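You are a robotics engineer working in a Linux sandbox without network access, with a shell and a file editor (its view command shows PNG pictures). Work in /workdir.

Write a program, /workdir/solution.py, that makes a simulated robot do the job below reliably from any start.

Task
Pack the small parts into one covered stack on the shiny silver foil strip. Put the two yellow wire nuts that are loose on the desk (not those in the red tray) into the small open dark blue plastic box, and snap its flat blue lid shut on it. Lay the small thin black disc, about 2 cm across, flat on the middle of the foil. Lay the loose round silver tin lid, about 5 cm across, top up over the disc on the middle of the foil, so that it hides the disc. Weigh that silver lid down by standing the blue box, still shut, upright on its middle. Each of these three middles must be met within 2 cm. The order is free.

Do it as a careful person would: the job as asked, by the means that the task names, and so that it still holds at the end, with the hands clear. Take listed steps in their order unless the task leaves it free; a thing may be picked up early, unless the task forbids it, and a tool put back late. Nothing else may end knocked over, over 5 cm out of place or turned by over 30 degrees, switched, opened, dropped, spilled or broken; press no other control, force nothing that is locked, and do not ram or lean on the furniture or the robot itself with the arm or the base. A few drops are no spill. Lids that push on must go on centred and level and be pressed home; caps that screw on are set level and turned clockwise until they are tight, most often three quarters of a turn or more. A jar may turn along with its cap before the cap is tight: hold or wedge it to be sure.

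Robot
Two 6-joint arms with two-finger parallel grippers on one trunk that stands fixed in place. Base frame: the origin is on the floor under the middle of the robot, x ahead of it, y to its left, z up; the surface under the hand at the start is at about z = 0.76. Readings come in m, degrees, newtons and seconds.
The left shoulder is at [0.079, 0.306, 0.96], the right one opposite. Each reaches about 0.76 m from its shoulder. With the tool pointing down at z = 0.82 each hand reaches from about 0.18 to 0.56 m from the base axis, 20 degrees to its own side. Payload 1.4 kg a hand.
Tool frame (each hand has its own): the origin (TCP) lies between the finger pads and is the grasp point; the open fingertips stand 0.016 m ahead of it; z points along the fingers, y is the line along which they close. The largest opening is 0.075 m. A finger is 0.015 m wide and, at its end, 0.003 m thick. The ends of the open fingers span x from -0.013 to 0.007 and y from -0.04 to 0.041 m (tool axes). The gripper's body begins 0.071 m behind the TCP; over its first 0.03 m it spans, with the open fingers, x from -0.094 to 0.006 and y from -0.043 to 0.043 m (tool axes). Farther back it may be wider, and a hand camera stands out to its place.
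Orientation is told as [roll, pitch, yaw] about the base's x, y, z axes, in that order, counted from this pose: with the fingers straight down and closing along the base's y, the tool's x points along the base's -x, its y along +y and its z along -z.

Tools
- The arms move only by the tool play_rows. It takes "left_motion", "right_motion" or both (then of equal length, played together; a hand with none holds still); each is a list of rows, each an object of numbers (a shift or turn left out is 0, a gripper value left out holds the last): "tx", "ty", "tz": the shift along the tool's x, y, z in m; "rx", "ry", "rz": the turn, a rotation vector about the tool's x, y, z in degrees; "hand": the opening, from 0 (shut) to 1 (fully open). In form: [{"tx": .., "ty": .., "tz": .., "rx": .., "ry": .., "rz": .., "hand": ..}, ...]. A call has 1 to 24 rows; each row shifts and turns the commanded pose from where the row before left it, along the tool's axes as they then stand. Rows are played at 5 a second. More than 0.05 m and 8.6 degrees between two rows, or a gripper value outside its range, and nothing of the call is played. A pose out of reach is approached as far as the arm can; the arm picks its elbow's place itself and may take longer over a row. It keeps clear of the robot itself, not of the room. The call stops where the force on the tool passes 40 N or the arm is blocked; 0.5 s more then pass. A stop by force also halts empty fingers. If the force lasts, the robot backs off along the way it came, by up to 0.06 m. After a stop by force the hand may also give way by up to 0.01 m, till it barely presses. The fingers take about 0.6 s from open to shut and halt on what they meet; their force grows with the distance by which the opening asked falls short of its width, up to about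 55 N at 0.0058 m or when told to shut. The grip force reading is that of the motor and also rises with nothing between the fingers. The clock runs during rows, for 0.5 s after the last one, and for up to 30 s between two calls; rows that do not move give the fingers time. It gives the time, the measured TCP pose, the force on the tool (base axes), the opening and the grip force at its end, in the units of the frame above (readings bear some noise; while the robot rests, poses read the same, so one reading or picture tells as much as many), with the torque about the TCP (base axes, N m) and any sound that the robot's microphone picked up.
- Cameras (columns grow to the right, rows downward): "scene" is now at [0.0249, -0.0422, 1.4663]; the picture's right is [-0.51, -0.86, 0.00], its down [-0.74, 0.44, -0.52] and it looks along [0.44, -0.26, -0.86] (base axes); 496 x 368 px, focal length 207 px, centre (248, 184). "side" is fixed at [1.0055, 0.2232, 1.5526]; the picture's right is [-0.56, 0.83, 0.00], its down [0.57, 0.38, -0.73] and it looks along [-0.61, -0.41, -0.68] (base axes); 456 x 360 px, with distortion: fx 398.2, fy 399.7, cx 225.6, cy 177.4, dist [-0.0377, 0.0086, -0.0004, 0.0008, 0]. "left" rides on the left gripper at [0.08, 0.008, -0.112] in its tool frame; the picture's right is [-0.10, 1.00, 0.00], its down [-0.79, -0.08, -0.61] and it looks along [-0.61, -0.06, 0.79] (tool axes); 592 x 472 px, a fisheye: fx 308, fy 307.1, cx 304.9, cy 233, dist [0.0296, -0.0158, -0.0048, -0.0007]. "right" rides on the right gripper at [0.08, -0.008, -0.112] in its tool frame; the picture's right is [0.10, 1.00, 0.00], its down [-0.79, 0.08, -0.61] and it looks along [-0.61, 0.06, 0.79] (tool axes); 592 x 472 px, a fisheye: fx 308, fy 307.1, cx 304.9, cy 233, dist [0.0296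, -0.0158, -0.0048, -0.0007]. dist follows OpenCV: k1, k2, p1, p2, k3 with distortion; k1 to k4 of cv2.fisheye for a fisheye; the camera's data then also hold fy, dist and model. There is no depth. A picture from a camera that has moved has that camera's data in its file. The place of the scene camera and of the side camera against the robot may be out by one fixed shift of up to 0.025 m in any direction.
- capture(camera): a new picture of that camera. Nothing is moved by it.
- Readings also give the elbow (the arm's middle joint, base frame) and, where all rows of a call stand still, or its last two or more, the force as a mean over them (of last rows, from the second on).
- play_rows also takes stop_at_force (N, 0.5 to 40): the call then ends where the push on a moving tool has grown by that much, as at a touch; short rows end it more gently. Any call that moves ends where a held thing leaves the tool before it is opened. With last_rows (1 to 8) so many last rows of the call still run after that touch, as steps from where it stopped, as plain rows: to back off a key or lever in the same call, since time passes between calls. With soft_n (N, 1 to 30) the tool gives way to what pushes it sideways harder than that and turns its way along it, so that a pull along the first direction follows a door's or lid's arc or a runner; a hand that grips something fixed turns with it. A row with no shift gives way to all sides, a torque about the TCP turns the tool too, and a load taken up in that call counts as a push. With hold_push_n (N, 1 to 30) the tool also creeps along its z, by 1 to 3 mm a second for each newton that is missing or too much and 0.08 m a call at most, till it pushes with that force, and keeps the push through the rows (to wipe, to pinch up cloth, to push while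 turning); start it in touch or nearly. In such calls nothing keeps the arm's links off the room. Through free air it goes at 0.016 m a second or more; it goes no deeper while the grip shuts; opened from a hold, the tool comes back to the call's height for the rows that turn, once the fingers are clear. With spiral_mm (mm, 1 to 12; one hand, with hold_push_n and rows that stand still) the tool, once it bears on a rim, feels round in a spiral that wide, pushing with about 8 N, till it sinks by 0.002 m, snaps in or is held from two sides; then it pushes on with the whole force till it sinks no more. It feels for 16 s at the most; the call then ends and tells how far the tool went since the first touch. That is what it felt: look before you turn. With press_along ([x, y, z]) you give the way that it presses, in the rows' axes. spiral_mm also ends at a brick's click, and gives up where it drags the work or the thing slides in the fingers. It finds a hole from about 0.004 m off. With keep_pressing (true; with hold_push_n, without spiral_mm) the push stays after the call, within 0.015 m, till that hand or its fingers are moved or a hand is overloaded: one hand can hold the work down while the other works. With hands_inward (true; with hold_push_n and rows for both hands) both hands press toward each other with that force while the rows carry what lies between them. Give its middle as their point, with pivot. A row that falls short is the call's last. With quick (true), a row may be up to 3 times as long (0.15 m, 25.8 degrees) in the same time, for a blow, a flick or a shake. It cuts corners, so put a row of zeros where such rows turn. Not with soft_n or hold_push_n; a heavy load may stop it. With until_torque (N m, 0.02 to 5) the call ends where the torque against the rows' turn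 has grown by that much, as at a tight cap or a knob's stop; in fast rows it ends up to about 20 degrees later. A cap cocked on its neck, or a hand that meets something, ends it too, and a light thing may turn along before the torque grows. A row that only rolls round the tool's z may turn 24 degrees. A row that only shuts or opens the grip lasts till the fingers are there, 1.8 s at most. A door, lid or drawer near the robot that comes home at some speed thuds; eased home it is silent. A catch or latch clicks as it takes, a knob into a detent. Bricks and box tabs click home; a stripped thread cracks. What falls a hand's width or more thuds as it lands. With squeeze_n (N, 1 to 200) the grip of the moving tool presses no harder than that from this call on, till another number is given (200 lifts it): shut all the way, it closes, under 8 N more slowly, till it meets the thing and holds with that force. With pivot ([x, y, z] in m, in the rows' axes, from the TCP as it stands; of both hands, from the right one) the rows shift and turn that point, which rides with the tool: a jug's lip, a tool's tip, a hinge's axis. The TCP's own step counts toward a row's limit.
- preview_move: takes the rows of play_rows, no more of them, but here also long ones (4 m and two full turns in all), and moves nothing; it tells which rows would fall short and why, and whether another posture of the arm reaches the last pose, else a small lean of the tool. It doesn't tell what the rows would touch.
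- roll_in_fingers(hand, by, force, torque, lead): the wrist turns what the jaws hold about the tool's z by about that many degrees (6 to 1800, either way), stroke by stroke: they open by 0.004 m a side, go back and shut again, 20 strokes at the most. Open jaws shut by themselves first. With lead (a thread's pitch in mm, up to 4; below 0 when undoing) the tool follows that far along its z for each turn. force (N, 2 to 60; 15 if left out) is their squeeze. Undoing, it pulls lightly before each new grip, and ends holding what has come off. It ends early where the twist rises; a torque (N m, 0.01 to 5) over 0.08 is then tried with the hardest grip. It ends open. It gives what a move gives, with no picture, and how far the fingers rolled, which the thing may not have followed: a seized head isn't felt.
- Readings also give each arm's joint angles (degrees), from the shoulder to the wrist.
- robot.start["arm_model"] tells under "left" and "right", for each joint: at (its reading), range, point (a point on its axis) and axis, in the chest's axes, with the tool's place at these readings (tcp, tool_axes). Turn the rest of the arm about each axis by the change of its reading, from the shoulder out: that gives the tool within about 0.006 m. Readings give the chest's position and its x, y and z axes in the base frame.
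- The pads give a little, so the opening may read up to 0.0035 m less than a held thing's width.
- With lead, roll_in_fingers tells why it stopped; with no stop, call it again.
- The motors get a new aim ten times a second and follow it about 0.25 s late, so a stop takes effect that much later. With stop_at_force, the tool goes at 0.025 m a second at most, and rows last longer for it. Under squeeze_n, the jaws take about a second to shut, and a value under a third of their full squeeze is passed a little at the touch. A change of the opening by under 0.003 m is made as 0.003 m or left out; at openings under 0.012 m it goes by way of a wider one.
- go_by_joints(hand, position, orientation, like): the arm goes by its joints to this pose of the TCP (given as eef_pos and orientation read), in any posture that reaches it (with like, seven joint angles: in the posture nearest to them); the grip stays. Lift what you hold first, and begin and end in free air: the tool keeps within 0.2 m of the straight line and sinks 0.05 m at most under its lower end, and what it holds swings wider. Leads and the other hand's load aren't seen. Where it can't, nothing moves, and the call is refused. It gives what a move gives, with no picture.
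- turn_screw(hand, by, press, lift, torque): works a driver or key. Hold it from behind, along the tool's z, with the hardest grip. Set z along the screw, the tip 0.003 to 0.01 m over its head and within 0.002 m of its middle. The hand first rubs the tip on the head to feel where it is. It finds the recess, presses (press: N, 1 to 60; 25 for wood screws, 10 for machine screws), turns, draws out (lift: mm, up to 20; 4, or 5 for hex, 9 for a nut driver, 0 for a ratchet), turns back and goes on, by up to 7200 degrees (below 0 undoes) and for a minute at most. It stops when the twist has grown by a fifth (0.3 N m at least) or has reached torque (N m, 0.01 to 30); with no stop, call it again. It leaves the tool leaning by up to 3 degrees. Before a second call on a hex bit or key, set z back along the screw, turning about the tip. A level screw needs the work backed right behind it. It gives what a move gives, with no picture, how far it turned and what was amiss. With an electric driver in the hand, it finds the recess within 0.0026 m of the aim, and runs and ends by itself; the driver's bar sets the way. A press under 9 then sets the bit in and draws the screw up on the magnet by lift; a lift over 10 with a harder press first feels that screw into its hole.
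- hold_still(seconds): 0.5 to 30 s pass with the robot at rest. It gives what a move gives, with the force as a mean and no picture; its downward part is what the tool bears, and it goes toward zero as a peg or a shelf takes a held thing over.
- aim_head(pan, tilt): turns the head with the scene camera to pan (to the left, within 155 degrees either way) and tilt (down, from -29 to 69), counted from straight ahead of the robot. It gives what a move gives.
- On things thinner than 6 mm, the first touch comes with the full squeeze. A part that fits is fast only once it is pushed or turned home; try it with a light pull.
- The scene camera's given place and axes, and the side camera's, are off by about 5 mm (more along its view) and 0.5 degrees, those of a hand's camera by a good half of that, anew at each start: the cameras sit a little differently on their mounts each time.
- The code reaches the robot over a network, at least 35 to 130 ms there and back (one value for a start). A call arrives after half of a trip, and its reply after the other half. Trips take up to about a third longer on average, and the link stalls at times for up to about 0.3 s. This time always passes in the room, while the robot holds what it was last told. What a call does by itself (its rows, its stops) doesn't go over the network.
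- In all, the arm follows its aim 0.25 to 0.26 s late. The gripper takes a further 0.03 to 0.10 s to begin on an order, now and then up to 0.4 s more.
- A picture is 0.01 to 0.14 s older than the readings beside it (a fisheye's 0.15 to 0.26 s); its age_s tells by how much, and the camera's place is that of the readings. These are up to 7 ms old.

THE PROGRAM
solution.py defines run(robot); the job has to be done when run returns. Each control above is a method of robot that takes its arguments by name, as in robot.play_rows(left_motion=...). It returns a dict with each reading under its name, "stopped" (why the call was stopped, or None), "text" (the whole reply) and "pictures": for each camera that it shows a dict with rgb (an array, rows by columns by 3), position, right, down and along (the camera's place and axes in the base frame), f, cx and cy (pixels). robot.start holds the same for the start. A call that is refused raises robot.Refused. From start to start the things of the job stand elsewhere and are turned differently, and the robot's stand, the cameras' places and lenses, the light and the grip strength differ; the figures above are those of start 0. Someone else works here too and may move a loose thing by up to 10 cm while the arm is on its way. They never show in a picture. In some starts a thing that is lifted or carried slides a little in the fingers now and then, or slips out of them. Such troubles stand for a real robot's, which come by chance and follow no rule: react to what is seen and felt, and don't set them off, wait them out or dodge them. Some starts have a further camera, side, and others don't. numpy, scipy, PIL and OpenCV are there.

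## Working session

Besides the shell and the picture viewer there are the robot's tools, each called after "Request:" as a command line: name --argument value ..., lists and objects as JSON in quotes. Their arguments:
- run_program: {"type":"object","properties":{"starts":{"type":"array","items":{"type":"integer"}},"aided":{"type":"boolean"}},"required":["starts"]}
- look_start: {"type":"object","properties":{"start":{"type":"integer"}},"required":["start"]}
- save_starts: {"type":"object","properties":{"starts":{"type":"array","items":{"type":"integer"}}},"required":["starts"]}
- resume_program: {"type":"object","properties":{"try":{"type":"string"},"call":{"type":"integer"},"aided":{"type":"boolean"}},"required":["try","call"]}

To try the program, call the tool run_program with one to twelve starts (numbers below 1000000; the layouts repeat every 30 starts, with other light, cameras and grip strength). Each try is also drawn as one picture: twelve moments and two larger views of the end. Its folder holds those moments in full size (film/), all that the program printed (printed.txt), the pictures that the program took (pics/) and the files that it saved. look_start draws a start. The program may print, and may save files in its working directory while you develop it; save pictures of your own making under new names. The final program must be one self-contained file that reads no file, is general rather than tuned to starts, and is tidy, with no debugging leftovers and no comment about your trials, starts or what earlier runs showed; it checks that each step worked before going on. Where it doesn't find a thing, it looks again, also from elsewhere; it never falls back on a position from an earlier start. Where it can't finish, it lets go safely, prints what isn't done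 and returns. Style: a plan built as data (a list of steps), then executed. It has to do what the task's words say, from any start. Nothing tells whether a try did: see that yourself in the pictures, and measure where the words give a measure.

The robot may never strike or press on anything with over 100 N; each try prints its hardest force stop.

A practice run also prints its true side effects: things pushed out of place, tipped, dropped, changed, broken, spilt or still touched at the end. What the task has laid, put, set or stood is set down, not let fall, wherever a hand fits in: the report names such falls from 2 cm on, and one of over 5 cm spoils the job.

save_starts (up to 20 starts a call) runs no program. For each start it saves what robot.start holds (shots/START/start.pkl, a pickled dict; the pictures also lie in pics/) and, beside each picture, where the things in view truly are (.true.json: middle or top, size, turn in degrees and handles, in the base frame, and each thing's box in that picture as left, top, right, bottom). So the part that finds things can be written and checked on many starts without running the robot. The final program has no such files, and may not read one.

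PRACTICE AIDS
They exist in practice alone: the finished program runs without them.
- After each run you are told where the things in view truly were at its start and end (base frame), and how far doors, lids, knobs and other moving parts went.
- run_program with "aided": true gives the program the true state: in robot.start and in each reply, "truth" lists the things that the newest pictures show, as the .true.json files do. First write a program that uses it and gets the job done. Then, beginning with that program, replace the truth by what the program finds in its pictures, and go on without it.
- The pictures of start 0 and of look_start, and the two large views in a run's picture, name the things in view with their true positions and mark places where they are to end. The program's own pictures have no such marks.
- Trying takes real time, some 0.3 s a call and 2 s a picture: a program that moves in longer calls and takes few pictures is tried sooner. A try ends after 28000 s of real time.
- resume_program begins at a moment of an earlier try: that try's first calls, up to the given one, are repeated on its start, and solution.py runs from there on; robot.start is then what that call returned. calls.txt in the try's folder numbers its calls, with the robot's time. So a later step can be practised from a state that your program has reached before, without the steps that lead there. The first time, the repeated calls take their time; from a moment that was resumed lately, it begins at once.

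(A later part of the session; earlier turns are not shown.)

```bash
cd /workdir && ls && wc -l src/*.py && cat mk.sh && cat src/00_head.py src/10_geom.py src/20_arm.py
```

```text
__pycache__
build
dev
mk.sh
pics
runs
shots
solution.py
src
start0
view
   16 src/00_head.py
   81 src/10_geom.py
  212 src/20_arm.py
  172 src/30_view.py
  187 src/40_calib.py
  167 src/50_things.py
  221 src/60_scene.py
   78 src/70_plan.py
  292 src/80_work.py
  178 src/85_place.py
   86 src/90_job.py
 1690 total
#!/bin/bash
# usage: mk.sh [tail files]
cd /workdir; cat src/*.py > build/lib.py; cat build/lib.py "$@" > solution.py; python3 -m py_compile solution.py && wc -l solution.py
"""Pack two wire nuts into the blue box and stack disc, tin lid and box on the foil."""
import copy
import itertools
from dataclasses import dataclass

import cv2
import numpy as np
from scipy.spatial.transform import Rotation

DESK = 0.76
DEG = np.pi / 180


class Setback(Exception):
    """An attempt went wrong in a way that another attempt may mend."""


# ---------------------------------------------------------------- geometry

FINGERS_DOWN = np.diag([-1.0, 1.0, -1.0])
TIP = np.array([-0.003, 0.0, 0.016])      # between the fingertips, in the tool's frame


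def turn(vector):
    return cv2.Rodrigues(np.asarray(vector, float))[0]


def turn_vector(matrix):
    return Rotation.from_matrix(matrix).as_rotvec()


def frame(axes, origin):
    result = np.eye(4)
    result[:3, :3], result[:3, 3] = axes, origin
    return result


def frame_from_columns(columns, origin):
    u, _, vt = np.linalg.svd(np.array(columns, float).T)
    return frame(u @ vt, origin)


def apply(pose, points):
    return points @ pose[:3, :3].T + pose[:3, 3]


def difference(pose, other):
    """The shift and the turn, both in base axes, that lead from other to pose."""
    return np.r_[pose[:3, 3] - other[:3, 3], turn_vector(pose[:3, :3] @ other[:3, :3].T)]


def wrap(angle, period=2 * np.pi):
    return (angle + period / 2) % period - period / 2


def heading(yaw):
    return np.array([np.cos(yaw), np.sin(yaw)])


def tool_pose(aim):
    """An aim is (x, y, z, yaw, lean): where the fingertips are, how the hand is turned
    about the vertical, and how far the fingers lean forward about their closing line."""
    axes = turn([0, 0, aim[3]]) @ turn([0, -aim[4], 0]) @ FINGERS_DOWN
    return frame(axes, np.asarray(aim[:3]) - axes @ TIP)


def raised(aim, height):
    return aim + [0, 0, height, 0, 0]


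# The hand's shape in the tool's frame. A finger is a wedge; each section gives its z,
# its span along x and its thickness.
FINGER = [(0.016, -0.008, 0.0065, 0.003), (0.0, -0.023, 0.007, 0.008), (-0.024, -0.047, 0.007, 0.0125),
          (-0.044, -0.068, 0.007, 0.024), (-0.06, -0.085, 0.007, 0.028)]
PLATE_EDGE, PLATE_TOP = 0.164, 0.858      # the plate that the arms stand on


def finger_sections(side, opening):
    return np.array([[(x, side * (opening / 2 + out), z) for x in (back, front) for out in (0, thick)]
                     for z, back, front, thick in FINGER])


def finger_points(opening, step):
    """Points on both fingers, `step` apart along them."""
    table = np.array(FINGER)[::-1]
    z = np.arange(TIP[2], table[0, 0], -step)
    back, front, thick = (np.interp(z, table[:, 0], column) for column in table.T[1:])
    return np.concatenate([np.c_[back + part * (front - back), side * (opening / 2 + out * thick), z]
                           for side in (-1, 1) for out in (0, 1) for part in np.linspace(0, 1, 5)])


def hand_points(opening):
    """Points on the fingers and on the undersides of the gripper's body and its camera."""
    body = np.mgrid[-0.094:0.006:11j, -0.045:0.045:10j, -0.071:-0.071:1j]
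    camera = np.mgrid[0.01:0.1:10j, -0.03:0.03:7j, -0.088:-0.088:1j]
    return np.concatenate([finger_points(opening, 0.004), body.reshape(3, -1).T, camera.reshape(3, -1).T])


# ---------------------------------------------------------------- arms

JOINTS = [0, 1, 3, 4, 5, 6]
MAX_OPENING = 0.075
JOINT_STIFFNESS = np.array([80, 80, 80, 10, 10, 10.0])        # N m per radian
JOINT_PLAY = np.array([-0.17, -0.03, 0, -0.02, -0.06, -0.04]) * DEG
JOINT_SAG = np.array([0, 0.9, 0.3, 6.3, 10, 0]) * DEG         # per metre of the hand's lever
HAND_CENTRE = np.array([-0.04, 0, -0.1])
USUAL_ERRORS = np.r_[np.zeros(10), -0.8 * DEG, np.zeros(7)]
JOINT_TRAIL = np.array([0.2, 0.6, 0.28, 0.2, 0.24, 0.28]) * DEG   # by which friction holds it back


class Arm:
    """One arm, steered in true coordinates.

    `errors` holds what the calibration has found: six joint offsets, then the shift and
    turn of the arm's base, then those of the camera on its mount.
    """

    def __init__(self, robot, side):
        start = robot.start
        model = start["arm_model"][side]
        chest = np.array(start["chest position"])
        self.robot, self.side, self.reply = robot, side, start
        self.sign = 1 if side == "left" else -1
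        self.zero = np.radians(model["at"])[JOINTS]
        self.range = np.radians(model["range"])[JOINTS]
        self.points = np.array(model["point"])[JOINTS] + chest
        self.axes = np.array(model["axis"])[JOINTS]
        self.axes /= np.linalg.norm(self.axes, axis=1, keepdims=True)
        self.zero_pose = frame_from_columns(model["tool_axes"], model["tcp"] + chest)
        self.mount = np.linalg.inv(self.zero_pose) @ camera_pose(start["pictures"][side])
        self.expected_errors = USUAL_ERRORS.copy()
        self.errors = USUAL_ERRORS.copy()
        self.angles = self.zero.copy()
        self.command = self.zero_pose.copy()
        self.aim = self.present_aim()
        self.drag = np.zeros(6)        # from -1 to 1: which way friction holds each joint back
        self.drift = np.zeros(6)       # what each joint has lately lagged beyond that
        self.astray = False            # a stop has left the commanded pose unknown
        self.greys = []                # the hand's colour in each of its camera's pictures

    # -- kinematics

    def forward(self, angles):
        """The tool's pose at these joint angles, and its Jacobian."""
        pose, axes, points = np.eye(4), [], []
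        for axis, point, change in zip(self.axes, self.points, angles - self.zero):
            axes.append(pose[:3, :3] @ axis)
            points.append(apply(pose, point))
            spin = turn(axis * change)
            pose = pose @ frame(spin, point - spin @ point)
        pose = pose @ self.zero_pose
        return pose, np.c_[np.cross(axes, pose[:3, 3] - np.array(points)), axes].T

    def inverse(self, pose, angles):
        """The joint angles near `angles` that give this pose, or None."""
        for _ in range(25):
            reached, jacobian = self.forward(angles)
            error = difference(pose, reached)
            if np.abs(error).max() < 1e-5:
                return angles
            step = np.linalg.solve(jacobian.T @ jacobian + 1e-5 * np.eye(6), jacobian.T @ error)
            angles = angles + step * min(1, 0.5 / np.abs(step).max())
        return None

    def unread(self, angles, lag):
        """By how much the joints truly stand beyond their readings."""
        pose, jacobian = self.forward(angles)
        lever = jacobian[2] + np.cross(jacobian[3:].T, pose[:3, :3] @ HAND_CENTRE)[:, 2]
        return self.errors[:6] + JOINT_PLAY * np.clip(lag / (0.2 * DEG), -1, 1) - JOINT_SAG * lever

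    def true_base(self):
        tilt = turn(self.errors[9:12])
        return frame(tilt, self.points[0] - tilt @ self.points[0] + self.errors[6:9])

    def true_mount(self):
        return self.mount @ frame(turn(self.errors[15:]), self.errors[12:15])

    def true_tool(self, angles, lag):
        return self.true_base() @ self.forward(angles + self.unread(angles, lag))[0]

    def angles_for(self, aim, lag=0.0):
        """The joint readings at which the hand truly stands at this aim, or None."""
        bearing = self.bearing(aim)
        near = np.array([-self.sign * bearing, 0.5, 1.5, 1.0, 1.57, self.sign * (aim[3] - bearing)])
        angles = self.inverse(np.linalg.inv(self.true_base()) @ tool_pose(aim), near)
        return None if angles is None else angles - self.unread(angles - self.errors[:6], lag)

    def bearing(self, place):
        return np.arctan2(place[1] - self.points[0, 1], place[0] - self.points[0, 0])

    def ease(self, aim):
        """How far, in radians, the joints stay from their limits at this aim."""
        angles = self.angles_for(aim)
        if angles is None:
            return -1.0
        return min((angles - self.range[:, 0]).min(), (self.range[:, 1] - angles).min(),
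                   angles[2] - 30 * DEG)

    # -- readings

    def reading(self, name):
        return self.reply[f"{self.side}_{name}"]

    @property
    def width(self):
        return self.reading("gripper_width")

    def read_pose(self):
        axes = Rotation.from_euler("xyz", self.reading("orientation"), degrees=True).as_matrix()
        return frame(axes @ FINGERS_DOWN, self.reading("eef_pos"))

    def lag(self):
        commanded = self.inverse(self.command, self.angles)
        return np.zeros(6) if commanded is None else commanded - self.angles

    def tool(self):
        return self.true_tool(self.angles, self.lag())

    def present_aim(self):
        pose = self.tool()
        tip = apply(pose, TIP)
        yaw = np.arctan2(-pose[0, 1], pose[1, 1])
        yaw = self.bearing(tip) + wrap(yaw - self.bearing(tip))
        return np.r_[tip, yaw, np.arctan2(pose[:2, 2] @ heading(yaw), -pose[2, 2])]

    def note(self, reply):
        self.reply = reply
        guess = np.radians(self.reading("joint angles"))[JOINTS]
        angles = self.inverse(self.read_pose(), guess)
        self.angles = guess if angles is None else angles

    # -- moves

    def rows_through(self, poses):
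        rows = []
        for before, after in zip([self.command] + poses, poses):
            step = np.linalg.inv(before) @ after
            values = np.r_[step[:3, 3], turn_vector(step[:3, :3]) / DEG]
            rows.append(dict(zip(("tx", "ty", "tz", "rx", "ry", "rz"), map(float, values))))
        return rows

    def play(self, poses):
        for first in range(0, len(poses), 24):
            part = poses[first:first + 24]
            self.note(self.robot.play_rows(**{self.side + "_motion": self.rows_through(part)}))
            self.command = part[-1]
            if self.reply["stopped"] or "out of reach" in self.reply["text"]:
                self.astray = True
                raise Setback(f"the {self.side} arm was stopped: {self.reply['stopped'] or 'out of reach'}")

    def move(self, *aims, pace=0.03):
        """Go through these aims in straight lines, leading each joint by what it trails."""
        path = []
        for start, end in zip((self.aim,) + aims, aims):
            change = np.asarray(end) - start
            count = int(max(np.linalg.norm(change[:3]) / pace, np.linalg.norm(change[3:]) / (6 * DEG))) + 1
            path += [start + change * (i + 1) / count for i in range(count)]
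        angles, lag, poses = self.angles, self.lag(), []
        for aim in path:
            wanted = self.angles_for(aim, lag)
            if wanted is None:
                raise Setback(f"the {self.side} arm cannot follow the way")
            way = wanted - angles
            self.drag += (np.sign(way) - self.drag) * np.tanh(np.abs(way) / (0.15 * DEG))
            lag = self.drift + JOINT_TRAIL * self.drag
            angles = self.angles_for(aim, lag)
            poses.append(self.forward(angles + lag)[0])
        self.aim = np.array(aims[-1], float)
        self.play(poses)
        self.drift += 0.3 * np.clip(self.lag() - lag, -0.4 * DEG, 0.4 * DEG)

    def miss(self):
        """From the fingertips to where they were last sent."""
        return (self.aim - self.present_aim())[:3]

    def push_down(self, force):
        """Press straight down with this force, by winding up the soft joints."""
        wound = self.angles - self.forward(self.angles)[1][2] * force / JOINT_STIFFNESS
        before = self.angles + self.lag()
        self.play([self.forward(before + (wound - before) * part)[0] for part in (0.25, 0.5, 0.75, 1)])

    def may_reach(self, aim):
        """Ask the robot whether it would come down to this aim without meeting itself."""
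        poses = [self.forward(self.angles_for(each))[0] for each in (raised(aim, 0.05), aim)]
        text = self.robot.preview_move(**{self.side + "_motion": self.rows_through(poses)})["text"]
        return "short: row 2" not in text and "short: row 1, 2" not in text

    def regain_command(self):
        """After a stop the commanded pose is unknown: rise a little and set it anew."""
        self.command = self.read_pose()
        poses = [frame(np.eye(3), [0, 0, height]) @ self.command for height in (0.01, 0.025, 0.04)]
        self.note(self.robot.play_rows(**{self.side + "_motion": self.rows_through(poses)}))
        self.command = self.read_pose()
        self.note(self.robot.go_by_joints(hand=self.side, position=self.reading("eef_pos"),
                                          orientation=self.reading("orientation"),
                                          like=self.reading("joint angles")))
        self.aim, self.astray = self.present_aim(), False

    def rest(self, seconds=0.5):
        self.note(self.robot.hold_still(seconds=seconds))

    def grip(self, opening, **options):
        row = {"hand": float(np.clip(opening / MAX_OPENING, 0, 1))}
        self.note(self.robot.play_rows(**{self.side + "_motion": [row]}, **options))


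def camera_pose(picture):
    return frame_from_columns([picture[k] for k in ("right", "down", "along")], picture["position"])
```

```bash
cd /workdir && cat src/30_view.py src/40_calib.py src/50_things.py
```

```text
# ---------------------------------------------------------------- pictures

CELL = 0.001                                   # the desk is mapped in cells of this size
MAP_ORIGIN = np.array([0.12, -0.52])
MAP_SHAPE = (560, 1200)


def cell_places(step):
    """The middles of the map's blocks of step by step cells."""
    i, j = np.mgrid[:MAP_SHAPE[0] // step, :MAP_SHAPE[1] // step]
    return MAP_ORIGIN + CELL * (np.stack([i, j], -1) * step + (step - 1) / 2)


def at_height(places, z):
    places = np.asarray(places, float)
    return np.concatenate([places, np.full(places.shape[:-1] + (1,), z)], -1)


def blur(image, sigma):
    return cv2.GaussianBlur(image, (0, 0), sigma)


def sample(image, pixels, interpolation=cv2.INTER_LINEAR):
    """The image's values at a two-dimensional array of pixels; zero outside it."""
    return cv2.remap(image, np.ascontiguousarray(pixels, np.float32), None, interpolation)


def marked(mask, pixels):
    """Which of these pixels the mask marks; none outside the picture."""
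    return sample(mask, pixels[None], cv2.INTER_NEAREST)[0] > 0


def disk(radius):
    return cv2.getStructuringElement(cv2.MORPH_ELLIPSE, (2 * radius + 1, 2 * radius + 1))


class View:
    """A picture from a hand camera, with the pose that the calibration gives it."""

    def __init__(self, arm, picture):
        self.arm, self.rgb, self.opening = arm, picture["rgb"], arm.width
        self.focal = np.array([picture["f"], picture["fy"]])
        self.centre = np.array([picture["cx"], picture["cy"]])
        self.lens = np.r_[picture["dist"][::-1], 1]
        self.angles = arm.inverse(camera_pose(picture) @ np.linalg.inv(arm.mount), arm.angles)
        self.lag = arm.lag()
        self.slack = np.zeros(6)               # what the arm's calibration leaves unexplained
        self.update_pose()
        self.mask_robot()
        self.sort_colours()
        self.grain = self.bare = None

    def update_pose(self):
        arm = self.arm
        pose = arm.true_tool(self.angles, self.lag) @ arm.true_mount()
        self.pose = frame(turn(self.slack[3:]) @ pose[:3, :3], pose[:3, 3] + self.slack[:3])

    def tool(self):
        return self.pose @ np.linalg.inv(self.arm.true_mount())

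    def sensitivity(self):
        """How the camera's pose changes with each of the arm's errors."""
        tool, jacobian = self.arm.forward(self.angles + self.arm.errors[:6])
        jacobian[:3] += np.cross(jacobian[3:].T, tool[:3, :3] @ self.arm.mount[:3, 3]).T
        by_base = np.eye(6)
        by_base[:3, 3:] = np.cross(np.eye(3), self.pose[:3, 3] - self.arm.points[0]).T
        return np.c_[jacobian, by_base, np.kron(np.eye(2), self.pose[:3, :3])]

    def project(self, points):
        local = (points - self.pose[:3, 3]) @ self.pose[:3, :3]
        radius = np.hypot(local[..., 0], local[..., 1]) + 1e-12
        angle = np.minimum(np.arctan2(radius, local[..., 2]), 1.4)
        scale = angle * np.polyval(self.lens, angle ** 2) / radius
        return self.centre + self.focal * scale[..., None] * local[..., :2]

    def on_plane(self, pixels, z):
        """Where the rays through these pixels meet the level plane at height z."""
        flat = (pixels - self.centre) / self.focal
        radius = np.linalg.norm(flat, axis=-1, keepdims=True) + 1e-12
        angle = radius
        for _ in range(6):
            angle = radius / np.polyval(self.lens, angle ** 2)
        rays = np.concatenate([flat * np.sin(angle) / radius, np.cos(angle)], -1) @ self.pose[:3, :3].T
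        return self.pose[:3, 3] + rays * (z - self.pose[2, 3]) / np.minimum(rays[..., 2:], -1e-3)

    def slant(self, places):
        """The tangent of the angle from the vertical at which these places of the desk are seen."""
        return np.linalg.norm(places - self.pose[:2, 3], axis=-1) / (self.pose[2, 3] - DESK)

    def paint(self, mask, points):
        cv2.fillConvexPoly(mask, cv2.convexHull(self.project(points).round().astype(np.int32)), 1)

    def mask_hand(self):
        """The pixels that the hand covers or that lie outside the lens's circle."""
        pixels = np.mgrid[:self.rgb.shape[0], :self.rgb.shape[1]][::-1].transpose(1, 2, 0)
        mask = (np.linalg.norm((pixels - self.centre) / self.focal, axis=-1) > 0.98).astype(np.uint8)
        tool = self.tool()
        for side in (-1, 1):
            finger = finger_sections(side, self.opening)
            for pair in zip(finger, finger[1:]):
                self.paint(mask, apply(tool, np.concatenate(pair)))
        mask[int(self.project(apply(tool, np.array([0.007, 0, -0.058])))[1]):] = 1
        return cv2.dilate(mask, disk(2))

    def mask_robot(self):
        """Mark as hidden what the hand and the plate cover."""
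        height, width = self.rgb.shape[:2]
        pixels = np.mgrid[2:height:4, 2:width:4][::-1].transpose(1, 2, 0)
        plate = [self.on_plane(pixels, z)[..., 0] < PLATE_EDGE for z in (PLATE_TOP, PLATE_TOP - 0.04)]
        plate = (plate[0] & (self.pose[2, 3] > PLATE_TOP) | plate[1]).astype(np.uint8)
        self.hidden = self.mask_hand() | cv2.resize(plate, (width, height), interpolation=cv2.INTER_NEAREST)

    def foreseen(self, aim):
        """The view that this camera would have from another aim, without its picture."""
        view = copy.copy(self)
        view.pose, view.opening = tool_pose(aim) @ self.arm.true_mount(), self.arm.width
        view.mask_robot()
        return view

    def sort_colours(self):
        """Sort the pixels by colour, against the wood nearby. The hand serves as grey, taken from
        pictures in which little light off the desk tints it."""
        smooth = blur(self.rgb.astype(np.float32), 1.0)
        self.arm.greys.append(np.median(smooth[-90:-30, 200:400], axis=(0, 1)) + 2)
        grey = sorted(self.arm.greys, key=lambda grey: grey[0] / grey[2])[min(len(self.arm.greys) // 4, 3)]
        self.colour = smooth * (grey[1] / grey)
        red, green, blue = np.log((smooth + 2) * (grey[1] / grey)).transpose(2, 0, 1)
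        warm, yellow = 1.5 * red - green - 0.5 * blue, green - blue
        brown = (self.hidden == 0) & (warm > 0.25) & (red - green > 0.12) & (red - green < 0.7)

        def nearby(values):
            small = [cv2.resize(np.float32(image), None, fx=0.125, fy=0.125, interpolation=cv2.INTER_AREA)
                     for image in (values * brown, brown)]
            total, share = (blur(image, 3) + 0.05 * blur(image, 12) + 1e-4 * image.mean() for image in small)
            return cv2.resize(total / (share + 1e-9), values.shape[::-1])

        lightness = green - nearby(green)
        plain = warm / np.maximum(nearby(warm), 0.3) < 0.55
        yellow = (yellow - nearby(yellow) > 0.4) & (lightness > -0.2) & (red - green > -0.1)
        masks = {
            "yellow": yellow,
            "blue": (warm < -0.15) & (red - green < -0.08) & (green < np.log(235)),
            "dark": plain & (lightness < 0.3),
            "light": plain & (lightness > 0.55) & (red - green > -0.22),
            "plain": plain,
            "warm": (red - blue > 0.4) & (lightness > -1),
            "wood": ~plain & ~yellow & (red - green > 0.1) & (red - green < 0.9) & (lightness < 0.8),
            "ground": ~plain | (red - blue > 0.3),
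        }
        self.masks = {name: mask.astype(np.uint8) for name, mask in masks.items()}

    def showing(self, colour):
        return self.masks[colour] & (1 - self.hidden)

    def plate_edge(self):
        """Where the ground begins to show past the plate, in a picture taken from over its edge."""
        places = np.mgrid[0.11:0.21:0.001, -0.08:0.08:0.004].transpose(1, 2, 0) + [0, self.pose[1, 3]]
        ground = sample(self.masks["ground"], self.project(at_height(places, PLATE_TOP)), cv2.INTER_NEAREST)
        return places[np.cumsum(ground.mean(1) - 0.35).argmin(), 0, 0]

    def lay_flat(self):
        """Spread the grain of the desk, as this picture shows it, over the map."""
        places = cell_places(4)
        pixels = cv2.resize(self.project(at_height(places, DESK)).astype(np.float32), MAP_SHAPE[::-1])
        steep = self.slant(places) < 1.3
        bare = sample(cv2.erode(self.showing("wood"), disk(3), borderValue=0), pixels, cv2.INTER_NEAREST)
        bare = (bare * np.kron(steep, np.ones((4, 4), np.uint8))).astype(np.float32)
        shade = sample(np.log(self.rgb.sum(2, dtype=np.float32) + 20), pixels, cv2.INTER_CUBIC) * bare
        fine, coarse = (blur(shade, s) / (blur(bare, s) + 1e-4) for s in (1.0, 4.0))
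        self.grain, self.bare = (fine - coarse) * bare, bare.astype(np.uint8)


# ---------------------------------------------------------------- calibration

ERROR_SPREAD = np.r_[np.array([1, 0.7, 0.7, 3, 2.5, 3]) * DEG,
                     [0.005] * 3, np.array([0.3, 0.3, 0.1]) * DEG, [0.0025] * 3, [0.3 * DEG] * 3]
SLACK_SPREAD = np.r_[[0.0004] * 3, [0.08 * DEG] * 3]
PATCH = 18                                     # half the side of a patch of grain, in cells


@dataclass
class Link:
    """Patches of grain that two views share: their rays, and the weights of their misfit."""
    views: tuple
    rays: tuple
    weights: np.ndarray


def correlation_peak(scores):
    """The place of the best score from the middle, to a fraction of a cell, and its weight."""
    i, j = np.unravel_index(scores.argmax(), scores.shape)
    if scores[i, j] < 0.6 or not (0 < i < len(scores) - 1 and 0 < j < len(scores) - 1):
        return None
    near = scores[i - 1:i + 2, j - 1:j + 2].astype(float)
    slope = np.array([near[2, 1] - near[0, 1], near[1, 2] - near[1, 0]]) / 2
    mixed = (near[2, 2] + near[0, 0] - near[2, 0] - near[0, 2]) / 4
    bend = -np.array([[near[2, 1] + near[0, 1] - 2 * near[1, 1], mixed],
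                      [mixed, near[1, 2] + near[1, 0] - 2 * near[1, 1]]])
    if np.linalg.eigvalsh(bend)[0] < 5e-4:
        return None
    shift = np.array([i, j]) - len(scores) // 2 + np.linalg.solve(bend, slope)
    return shift, np.linalg.cholesky(bend / (1.03 - near[1, 1])).T


def link_views(first, second, reach):
    """Find the patches of one view in the other, up to `reach` cells from where expected."""
    outer = PATCH + reach
    shared = cv2.blur((first.bare * second.bare).astype(np.float32), (2 * PATCH, 2 * PATCH))
    places, shifts, weights = [], [], []
    for i, j in itertools.product(*(range(outer, size - outer, 26) for size in MAP_SHAPE)):
        if shared[i, j] > 0.9:
            peak = correlation_peak(cv2.matchTemplate(
                second.grain[i - outer:i + outer + 1, j - outer:j + outer + 1],
                first.grain[i - PATCH:i + PATCH + 1, j - PATCH:j + PATCH + 1], cv2.TM_CCOEFF_NORMED))
            if peak:
                places.append(MAP_ORIGIN + CELL * np.array([i, j]))
                shifts.append(CELL * peak[0])
                weights.append(3 * peak[1] / CELL)
    if len(places) < 4:
        return None
    ends = np.array(places), np.array(places) + shifts
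    rays = tuple(apply(np.linalg.inv(view.pose), at_height(end, DESK)) for view, end in zip((first, second), ends))
    return Link((first, second), rays, np.array(weights))


def ray_feet(view, rays):
    """Where these rays of a view meet the desk."""
    rays = rays @ view.pose[:3, :3].T
    return view.pose[:2, 3] + rays[:, :2] * (DESK - view.pose[2, 3]) / rays[:, 2:]


def foot_slopes(view, feet):
    """How the feet of a view's rays move with a shift and a turn of its camera."""
    rays = at_height(feet, DESK) - view.pose[:3, 3]
    by_shift = np.tile(np.eye(2, 3), (len(rays), 1, 1))
    by_shift[:, :, 2] = -rays[:, :2] / rays[:, 2:]
    return np.concatenate([by_shift, np.cross(rays[:, None], by_shift)], 2)


class Calibration:
    """Finds the arms' errors by making the desk's grain agree in all their pictures."""

    def __init__(self, arms):
        self.arms, self.views, self.links, self.later = arms, [], [], []

    def partners(self, view, among, count):
        overlap = [int((view.bare[::8, ::8] & other.bare[::8, ::8]).sum()) for other in among]
        return [among[i] for i in np.argsort(overlap)[::-1][:count]]

    def connect(self, view, partners, reach):
        self.links = [link for link in self.links if link.views[0] is not view]
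        self.links += filter(None, (link_views(view, other, reach) for other in partners))

    def solve(self, tolerances=(2, 1, 1)):
        """Robust least squares; each round forgives misfits up to its tolerance."""
        shared = 18 * len(self.arms)
        slots = {view: np.arange(6) + 6 * n for n, view in enumerate(self.views)}
        spread = np.r_[np.tile(ERROR_SPREAD, len(self.arms)), np.tile(SLACK_SPREAD, len(self.views))]
        for tolerance in tolerances:
            normal, slope = np.zeros((6 * len(slots),) * 2), np.zeros(6 * len(slots))
            for link in self.links:
                one, two = map(ray_feet, link.views, link.rays)
                by_one, by_two = (foot_slopes(view, (one + two) / 2) for view in link.views)
                misfit = np.einsum("nij,nj->ni", link.weights, one - two)
                trust = 1 / np.sqrt(tolerance ** 2 + (misfit ** 2).sum(1, keepdims=True))
                rows = (link.weights @ np.concatenate([by_one, -by_two], 2) * trust[..., None]).reshape(-1, 12)
                where = np.concatenate([slots[view] for view in link.views])
                normal[np.ix_(where, where)] += rows.T @ rows
                slope[where] += rows.T @ (misfit * trust).ravel()
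            chain = np.eye(len(slope), len(spread), shared)
            for view in self.views:
                first = 18 * self.arms.index(view.arm)
                chain[slots[view], first:first + 18] = view.sensitivity()
            values = np.concatenate([arm.errors - arm.expected_errors for arm in self.arms] + [v.slack for v in self.views])
            values -= np.linalg.solve(chain.T @ normal @ chain + np.diag(spread ** -2.0),
                                      chain.T @ slope + values / spread ** 2)
            for n, arm in enumerate(self.arms):
                arm.errors = values[18 * n:18 * n + 18] + arm.expected_errors
            for view in self.views:
                view.slack = values[shared + slots[view]]
                view.update_pose()

    def add(self, view):
        """Take in a picture of an arm that is calibrated already; the last twelve are kept."""
        self.later.append(view)
        if len(self.later) > 12:
            oldest = self.later.pop(0)
            self.views.remove(oldest)
            self.links = [link for link in self.links if oldest not in link.views]
        view.lay_flat()
        self.connect(view, self.partners(view, self.views, 3), 5)
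        self.views.append(view)
        self.solve()

    def begin_arm(self, views):
        """Calibrate one arm from its first pictures, taking them in one after the other."""
        self.views += views
        for count, view in enumerate(views[1:], 1):
            for stale in views[:count + 1] if count < 5 else [view]:
                stale.update_pose()
                stale.lay_flat()
            self.connect(view, self.partners(view, views[:count], 3), 14)
            self.solve((30, 15, 8, 4, 2, 1))
        self.relink(views, 6, (4, 2, 1))

    def mosaic(self, arm):
        views = [view for view in self.views if view.arm is arm]
        for view in views:
            view.lay_flat()
        return sum(view.grain for view in views) / np.maximum(sum(view.bare for view in views), 1)

    def join_arms(self):
        """Bring the second arm's map of the grain into register with the first one's."""
        fixed, loose = (np.clip(self.mosaic(arm), -0.05, 0.05).astype(np.float32) for arm in self.arms)
        arm, margin, options = self.arms[1], 70, []
        pivot = (arm.points[0, :2] + arm.errors[6:8] - MAP_ORIGIN) / CELL
        padded = cv2.copyMakeBorder(fixed, *[margin] * 4, cv2.BORDER_CONSTANT)
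        for angle in np.arange(-8, 8.1, 0.5):
            turned = cv2.warpAffine(loose, cv2.getRotationMatrix2D(pivot[::-1], angle, 1), MAP_SHAPE[::-1])
            scores = cv2.matchTemplate(padded, turned, cv2.TM_CCORR)
            options.append((scores.max(), angle, np.unravel_index(scores.argmax(), scores.shape)))
        _, angle, place = max(options)
        arm.errors[0] += angle * DEG * np.sign(arm.axes[0, 2])
        arm.errors[6:8] += (np.array(place) - margin) * CELL
        for view in self.views:
            view.update_pose()
        self.relink(self.views, 8, (8, 4, 2, 1))

    def anchor_to_plate(self):
        """Shift the whole map so that the plate's edge lies where it is known to be."""
        shift = PLATE_EDGE - min(self.views, key=lambda view: view.pose[0, 3]).plate_edge()
        for arm in self.arms:
            arm.errors[6] += shift
            arm.expected_errors[6] += shift
        for view in self.views:
            view.update_pose()
            view.mask_robot()
        self.relink(self.views, 4, (2, 1, 1))

    def proven_desk(self):
        """The places whose grain several pairs of pictures have shown to lie on the desk."""
        cells = []
        for link in self.links:
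            one, two = map(ray_feet, link.views, link.rays)
            cells.append(np.round(one[np.linalg.norm(one - two, axis=1) < 0.001] / 0.02))
        cells, counts = np.unique(np.concatenate(cells), axis=0, return_counts=True)
        return 0.02 * cells[counts >= 3]

    def relink(self, views, reach, tolerances):
        for view in views:
            view.lay_flat()
        for view in views:
            partners = []
            for arm in self.arms:
                partners += self.partners(view, [v for v in views if v.arm is arm and v is not view], 2)
            self.connect(view, partners, reach)
        self.solve(tolerances)


# ---------------------------------------------------------------- finding things

def ring(length, width, corner, z):
    """A rectangle with round corners at height z; its long side lies along x."""
    angles = (np.arange(4)[:, None] + np.linspace(0, 1, 7)).ravel() * np.pi / 2
    signs = np.repeat([(1, 1), (-1, 1), (-1, -1), (1, -1)], 7, axis=0)
    return at_height(signs * [length / 2 - corner, width / 2 - corner] + corner * heading(angles).T, z)


def circle(diameter, z):
    return ring(diameter, diameter, diameter / 2, z)


@dataclass(eq=False)
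class Shape:
    """What a thing looks like and how it is held. Its origin is the middle of its underside."""
    size: tuple            # length, width and height
    rings: list            # the outline of these is sought in pictures
    colours: tuple         # the pixel masks that it shows in
    contrast: tuple        # a sum of red, green and blue that is greater on it than around it
    round: bool = False
    slop: float = 0.0      # how far its real outline may stray from the drawn one
    grip: float = 0.0      # how high above its underside the fingertips take it
    squeeze: float = 15.0  # newtons

    def __post_init__(self):
        self.length, self.width, self.height = self.size
        self.points = np.concatenate(self.rings)
        corner = self.width / 2 if self.round else 0.003
        self.solid = np.concatenate([ring(self.length, self.width, corner, z) for z in (0, self.height)])


BLUISH, YELLOWISH = (-1, 0.3, 0.7), (0, 1, -1)
NUT_RINGS = [circle(0.011, 0.001), circle(0.0075, 0.0165), circle(0.004, 0.0185)]
BOX_RINGS = [ring(0.0606, 0.0266, 0.004, 0), ring(0.0638, 0.0298, 0.0045, 0.03), ring(0.0638, 0.0298, 0.0045, 0.0423)]
NUT = Shape((0.011, 0.011, 0.018), NUT_RINGS, ("yellow",), YELLOWISH, round=True, grip=0.010, squeeze=10)
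FALLEN_NUT = Shape((0.018, 0.011, 0.011),
                   [(part[:, [2, 1, 0]] - [0.0095, 0, 0]) @ turn([0, -6 * DEG, 0]) + [0, 0, 0.0046] for part in NUT_RINGS],
                   ("yellow",), YELLOWISH, grip=0.0015, squeeze=10)
OPEN_BOX = Shape((0.064, 0.030, 0.042), BOX_RINGS, ("blue", "plain"), BLUISH, grip=0.022)
SHUT_BOX = Shape((0.066, 0.032, 0.048), BOX_RINGS + [ring(0.065, 0.031, 0.005, 0.046)], ("blue", "plain"), BLUISH,
                 grip=0.024, squeeze=20)
BOX_LID = Shape((0.066, 0.032, 0.006), [ring(0.065, 0.031, 0.005, 0.004)], ("blue", "plain"), BLUISH, squeeze=20)
DISC = Shape((0.022, 0.022, 0.006), [circle(0.022, z) for z in (0, 0.006)], ("dark",), (-1.1, 0, 0.8),
             round=True, grip=0.001)
TIN_LID = Shape((0.051, 0.051, 0.010), [circle(0.0482, 0.010)], ("light",), (0, 0, 1), round=True, grip=0.002)
FOIL = Shape((0.152, 0.044, 0.025), [ring(0.147, 0.038, 0.002, 0.007)], ("plain",), (-0.8, 0.2, 1), slop=0.003)


def standing(x, y, yaw=0.0, z=DESK):
    return frame(turn([0, 0, yaw]), [x, y, z])


def yaw_of(pose):
    return np.arctan2(pose[1, 0], pose[0, 0])


def outline(shape, pose, eye, count=72):
    """Points of the shape, in its own frame, spread evenly along its outline as seen from eye."""
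    rays = apply(pose, shape.points) - eye
    flat = rays[:, :2] / np.maximum(-rays[:, 2:], 1e-3)
    hull = cv2.convexHull(flat.astype(np.float32), returnPoints=False)[:, 0]
    hull = np.r_[hull, hull[0]]
    run = np.r_[0, np.cumsum(np.linalg.norm(np.diff(flat[hull], axis=0), axis=1))]
    steps = np.linspace(0, run[-1], count, endpoint=False)
    return np.stack([np.interp(steps, run, column) for column in shape.points[hull].T], 1)


@dataclass(eq=False)
class Sighting:
    shape: Shape
    pose: np.ndarray
    score: float           # from 0 to 1: how well the picture bears it out


def find_edges(view, shape, pose, reach):
    """The outline's points, their outward directions in the picture, the pixels of the edges
    found within `reach` pixels of them, and how clear these edges are."""
    points = outline(shape, pose, view.pose[:3, 3])
    pixels = view.project(apply(pose, points))
    along = np.roll(pixels, -1, 0) - np.roll(pixels, 1, 0)
    outward = along[:, ::-1] * [1, -1] / np.linalg.norm(along, axis=1, keepdims=True)
    outward *= np.sign((outward * (pixels - pixels.mean(0))).sum())
    offsets = np.arange(-reach - 1, reach + 1.1, 0.5)
    lines = sample(view.colour, pixels[:, None] + offsets[:, None] * outward[:, None])
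    signal = lines @ shape.contrast
    fall = signal[:, :-4] - signal[:, 4:]
    best = (fall * np.exp(-0.5 * (offsets[2:-2] / reach) ** 2))[:, 1:-1].argmax(1) + 1
    before, peak, after = (fall[np.arange(len(fall)), best + i] for i in (-1, 0, 1))
    offset = offsets[best + 2] + np.clip(0.25 * (after - before) / np.maximum(2 * peak - before - after, 1e-6), -0.5, 0.5)
    clear = np.clip(peak / (0.15 * lines.mean((1, 2)) + 1), 0, 1)
    return points, outward, pixels + offset[:, None] * outward, clear


def fit(view, free, shape, start, spread=None, axes=np.eye(3)):
    """Move the shape from `start` until its outline lies on the picture's edges, where the mask
    `free` lets them show. `spread` says how far it may shift along and turn about `axes`; by
    default it slides on its support."""
    if spread is None:
        spread = [0.02, 0.02, 0, 0, 0, 0 if shape.round else 0.5]
    spread = np.asarray(spread)
    scale = view.focal[0] / np.linalg.norm(start[:3, 3] - view.pose[:3, 3])
    tolerance = 0.6 + scale * shape.slop

    def posed(change):
        change = change * spread
        return frame(turn(axes @ change[3:]) @ start[:3, :3], start[:3, 3] + axes @ change[:3])

    change = np.zeros(6)
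    for reach in (max(4, round(0.005 * scale)), 4, 3, 2.5, 2.5):
        points, outward, edges, clear = find_edges(view, shape, posed(change), reach + round(tolerance))
        shown = marked(free, view.project(apply(posed(change), points)))
        misses = [((view.project(apply(posed(change + step), points)) - edges) * outward).sum(1)
                  for step in np.r_[np.zeros((1, 6)), 1e-4 * np.eye(6)]]
        miss, slopes = misses[0], (np.array(misses[1:]) - misses[0]).T / 1e-4
        weights = shown * clear ** 2 / (max(tolerance, reach - 2.5) ** 2 + miss ** 2)
        change -= np.linalg.solve(slopes.T * weights @ slopes + np.eye(6), slopes.T @ (weights * miss) + change)
    pose = posed(change)
    pixels = view.project(apply(pose, points))
    inside = np.concatenate([pixels.mean(0) + part * (pixels - pixels.mean(0)) for part in (0.25, 0.5, 0.75)])
    inside = inside[marked(free, inside)]
    if shown.mean() < 0.5 or not len(inside):
        return Sighting(shape, pose, 0.0)
    edged = (clear * np.exp(-0.5 * (miss / (tolerance + 0.6)) ** 2))[shown].mean()
    filled = np.mean([marked(view.masks[name], inside).mean() for name in shape.colours])
    return Sighting(shape, pose, edged * filled)


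def patch_moments(polygon):
    """The middle and the covariance of a polygon's area."""
    m = cv2.moments((polygon[:, :2] * 1000).astype(np.float32))
    area = max(m["m00"], 1e-9)
    return (np.array([m["m10"], m["m01"]]) / area / 1000,
            np.array([[m["mu20"], m["mu11"]], [m["mu11"], m["mu02"]]]) / area / 1e6)


def candidates(view, shape, z):
    """Poses at which the shape would cover a patch of its colour."""
    eye, level = view.pose[:3, 3], z + shape.height / 2

    def drawn(pose):
        points = apply(pose, outline(shape, pose, eye, 32))
        return patch_moments(eye + (points - eye) * (level - eye[2]) / (points[:, 2:] - eye[2]))

    for name in shape.colours:
        mask = cv2.morphologyEx(view.showing(name), cv2.MORPH_OPEN, disk(1))
        mask = cv2.morphologyEx(cv2.morphologyEx(mask, cv2.MORPH_CLOSE, disk(2)), cv2.MORPH_OPEN, disk(2))
        for contour in cv2.findContours(mask, cv2.RETR_LIST, cv2.CHAIN_APPROX_NONE)[0]:
            middle, cover = patch_moments(view.on_plane(contour[:, 0], level))
            if len(contour) < 12 or view.slant(middle) > 1.6:
                continue
            if not 0.2 < np.trace(cover) / np.trace(drawn(standing(*middle, 0, z))[1]) < 3:
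                continue
            options = []
            for yaw in [0] if shape.round else np.arange(0, 360 if shape is FALLEN_NUT else 180, 10) * DEG:
                centre, spread = drawn(standing(*middle, yaw, z))
                options.append((np.linalg.norm(spread - cover) / np.linalg.norm(spread), yaw, 2 * middle - centre))
            mismatch, yaw, place = min(options, key=lambda option: option[0])
            if mismatch < 0.65:
                yield standing(*place, yaw, z)


def apart(pose, other):
    return np.linalg.norm(pose[:2, 3] - other[:2, 3])
```

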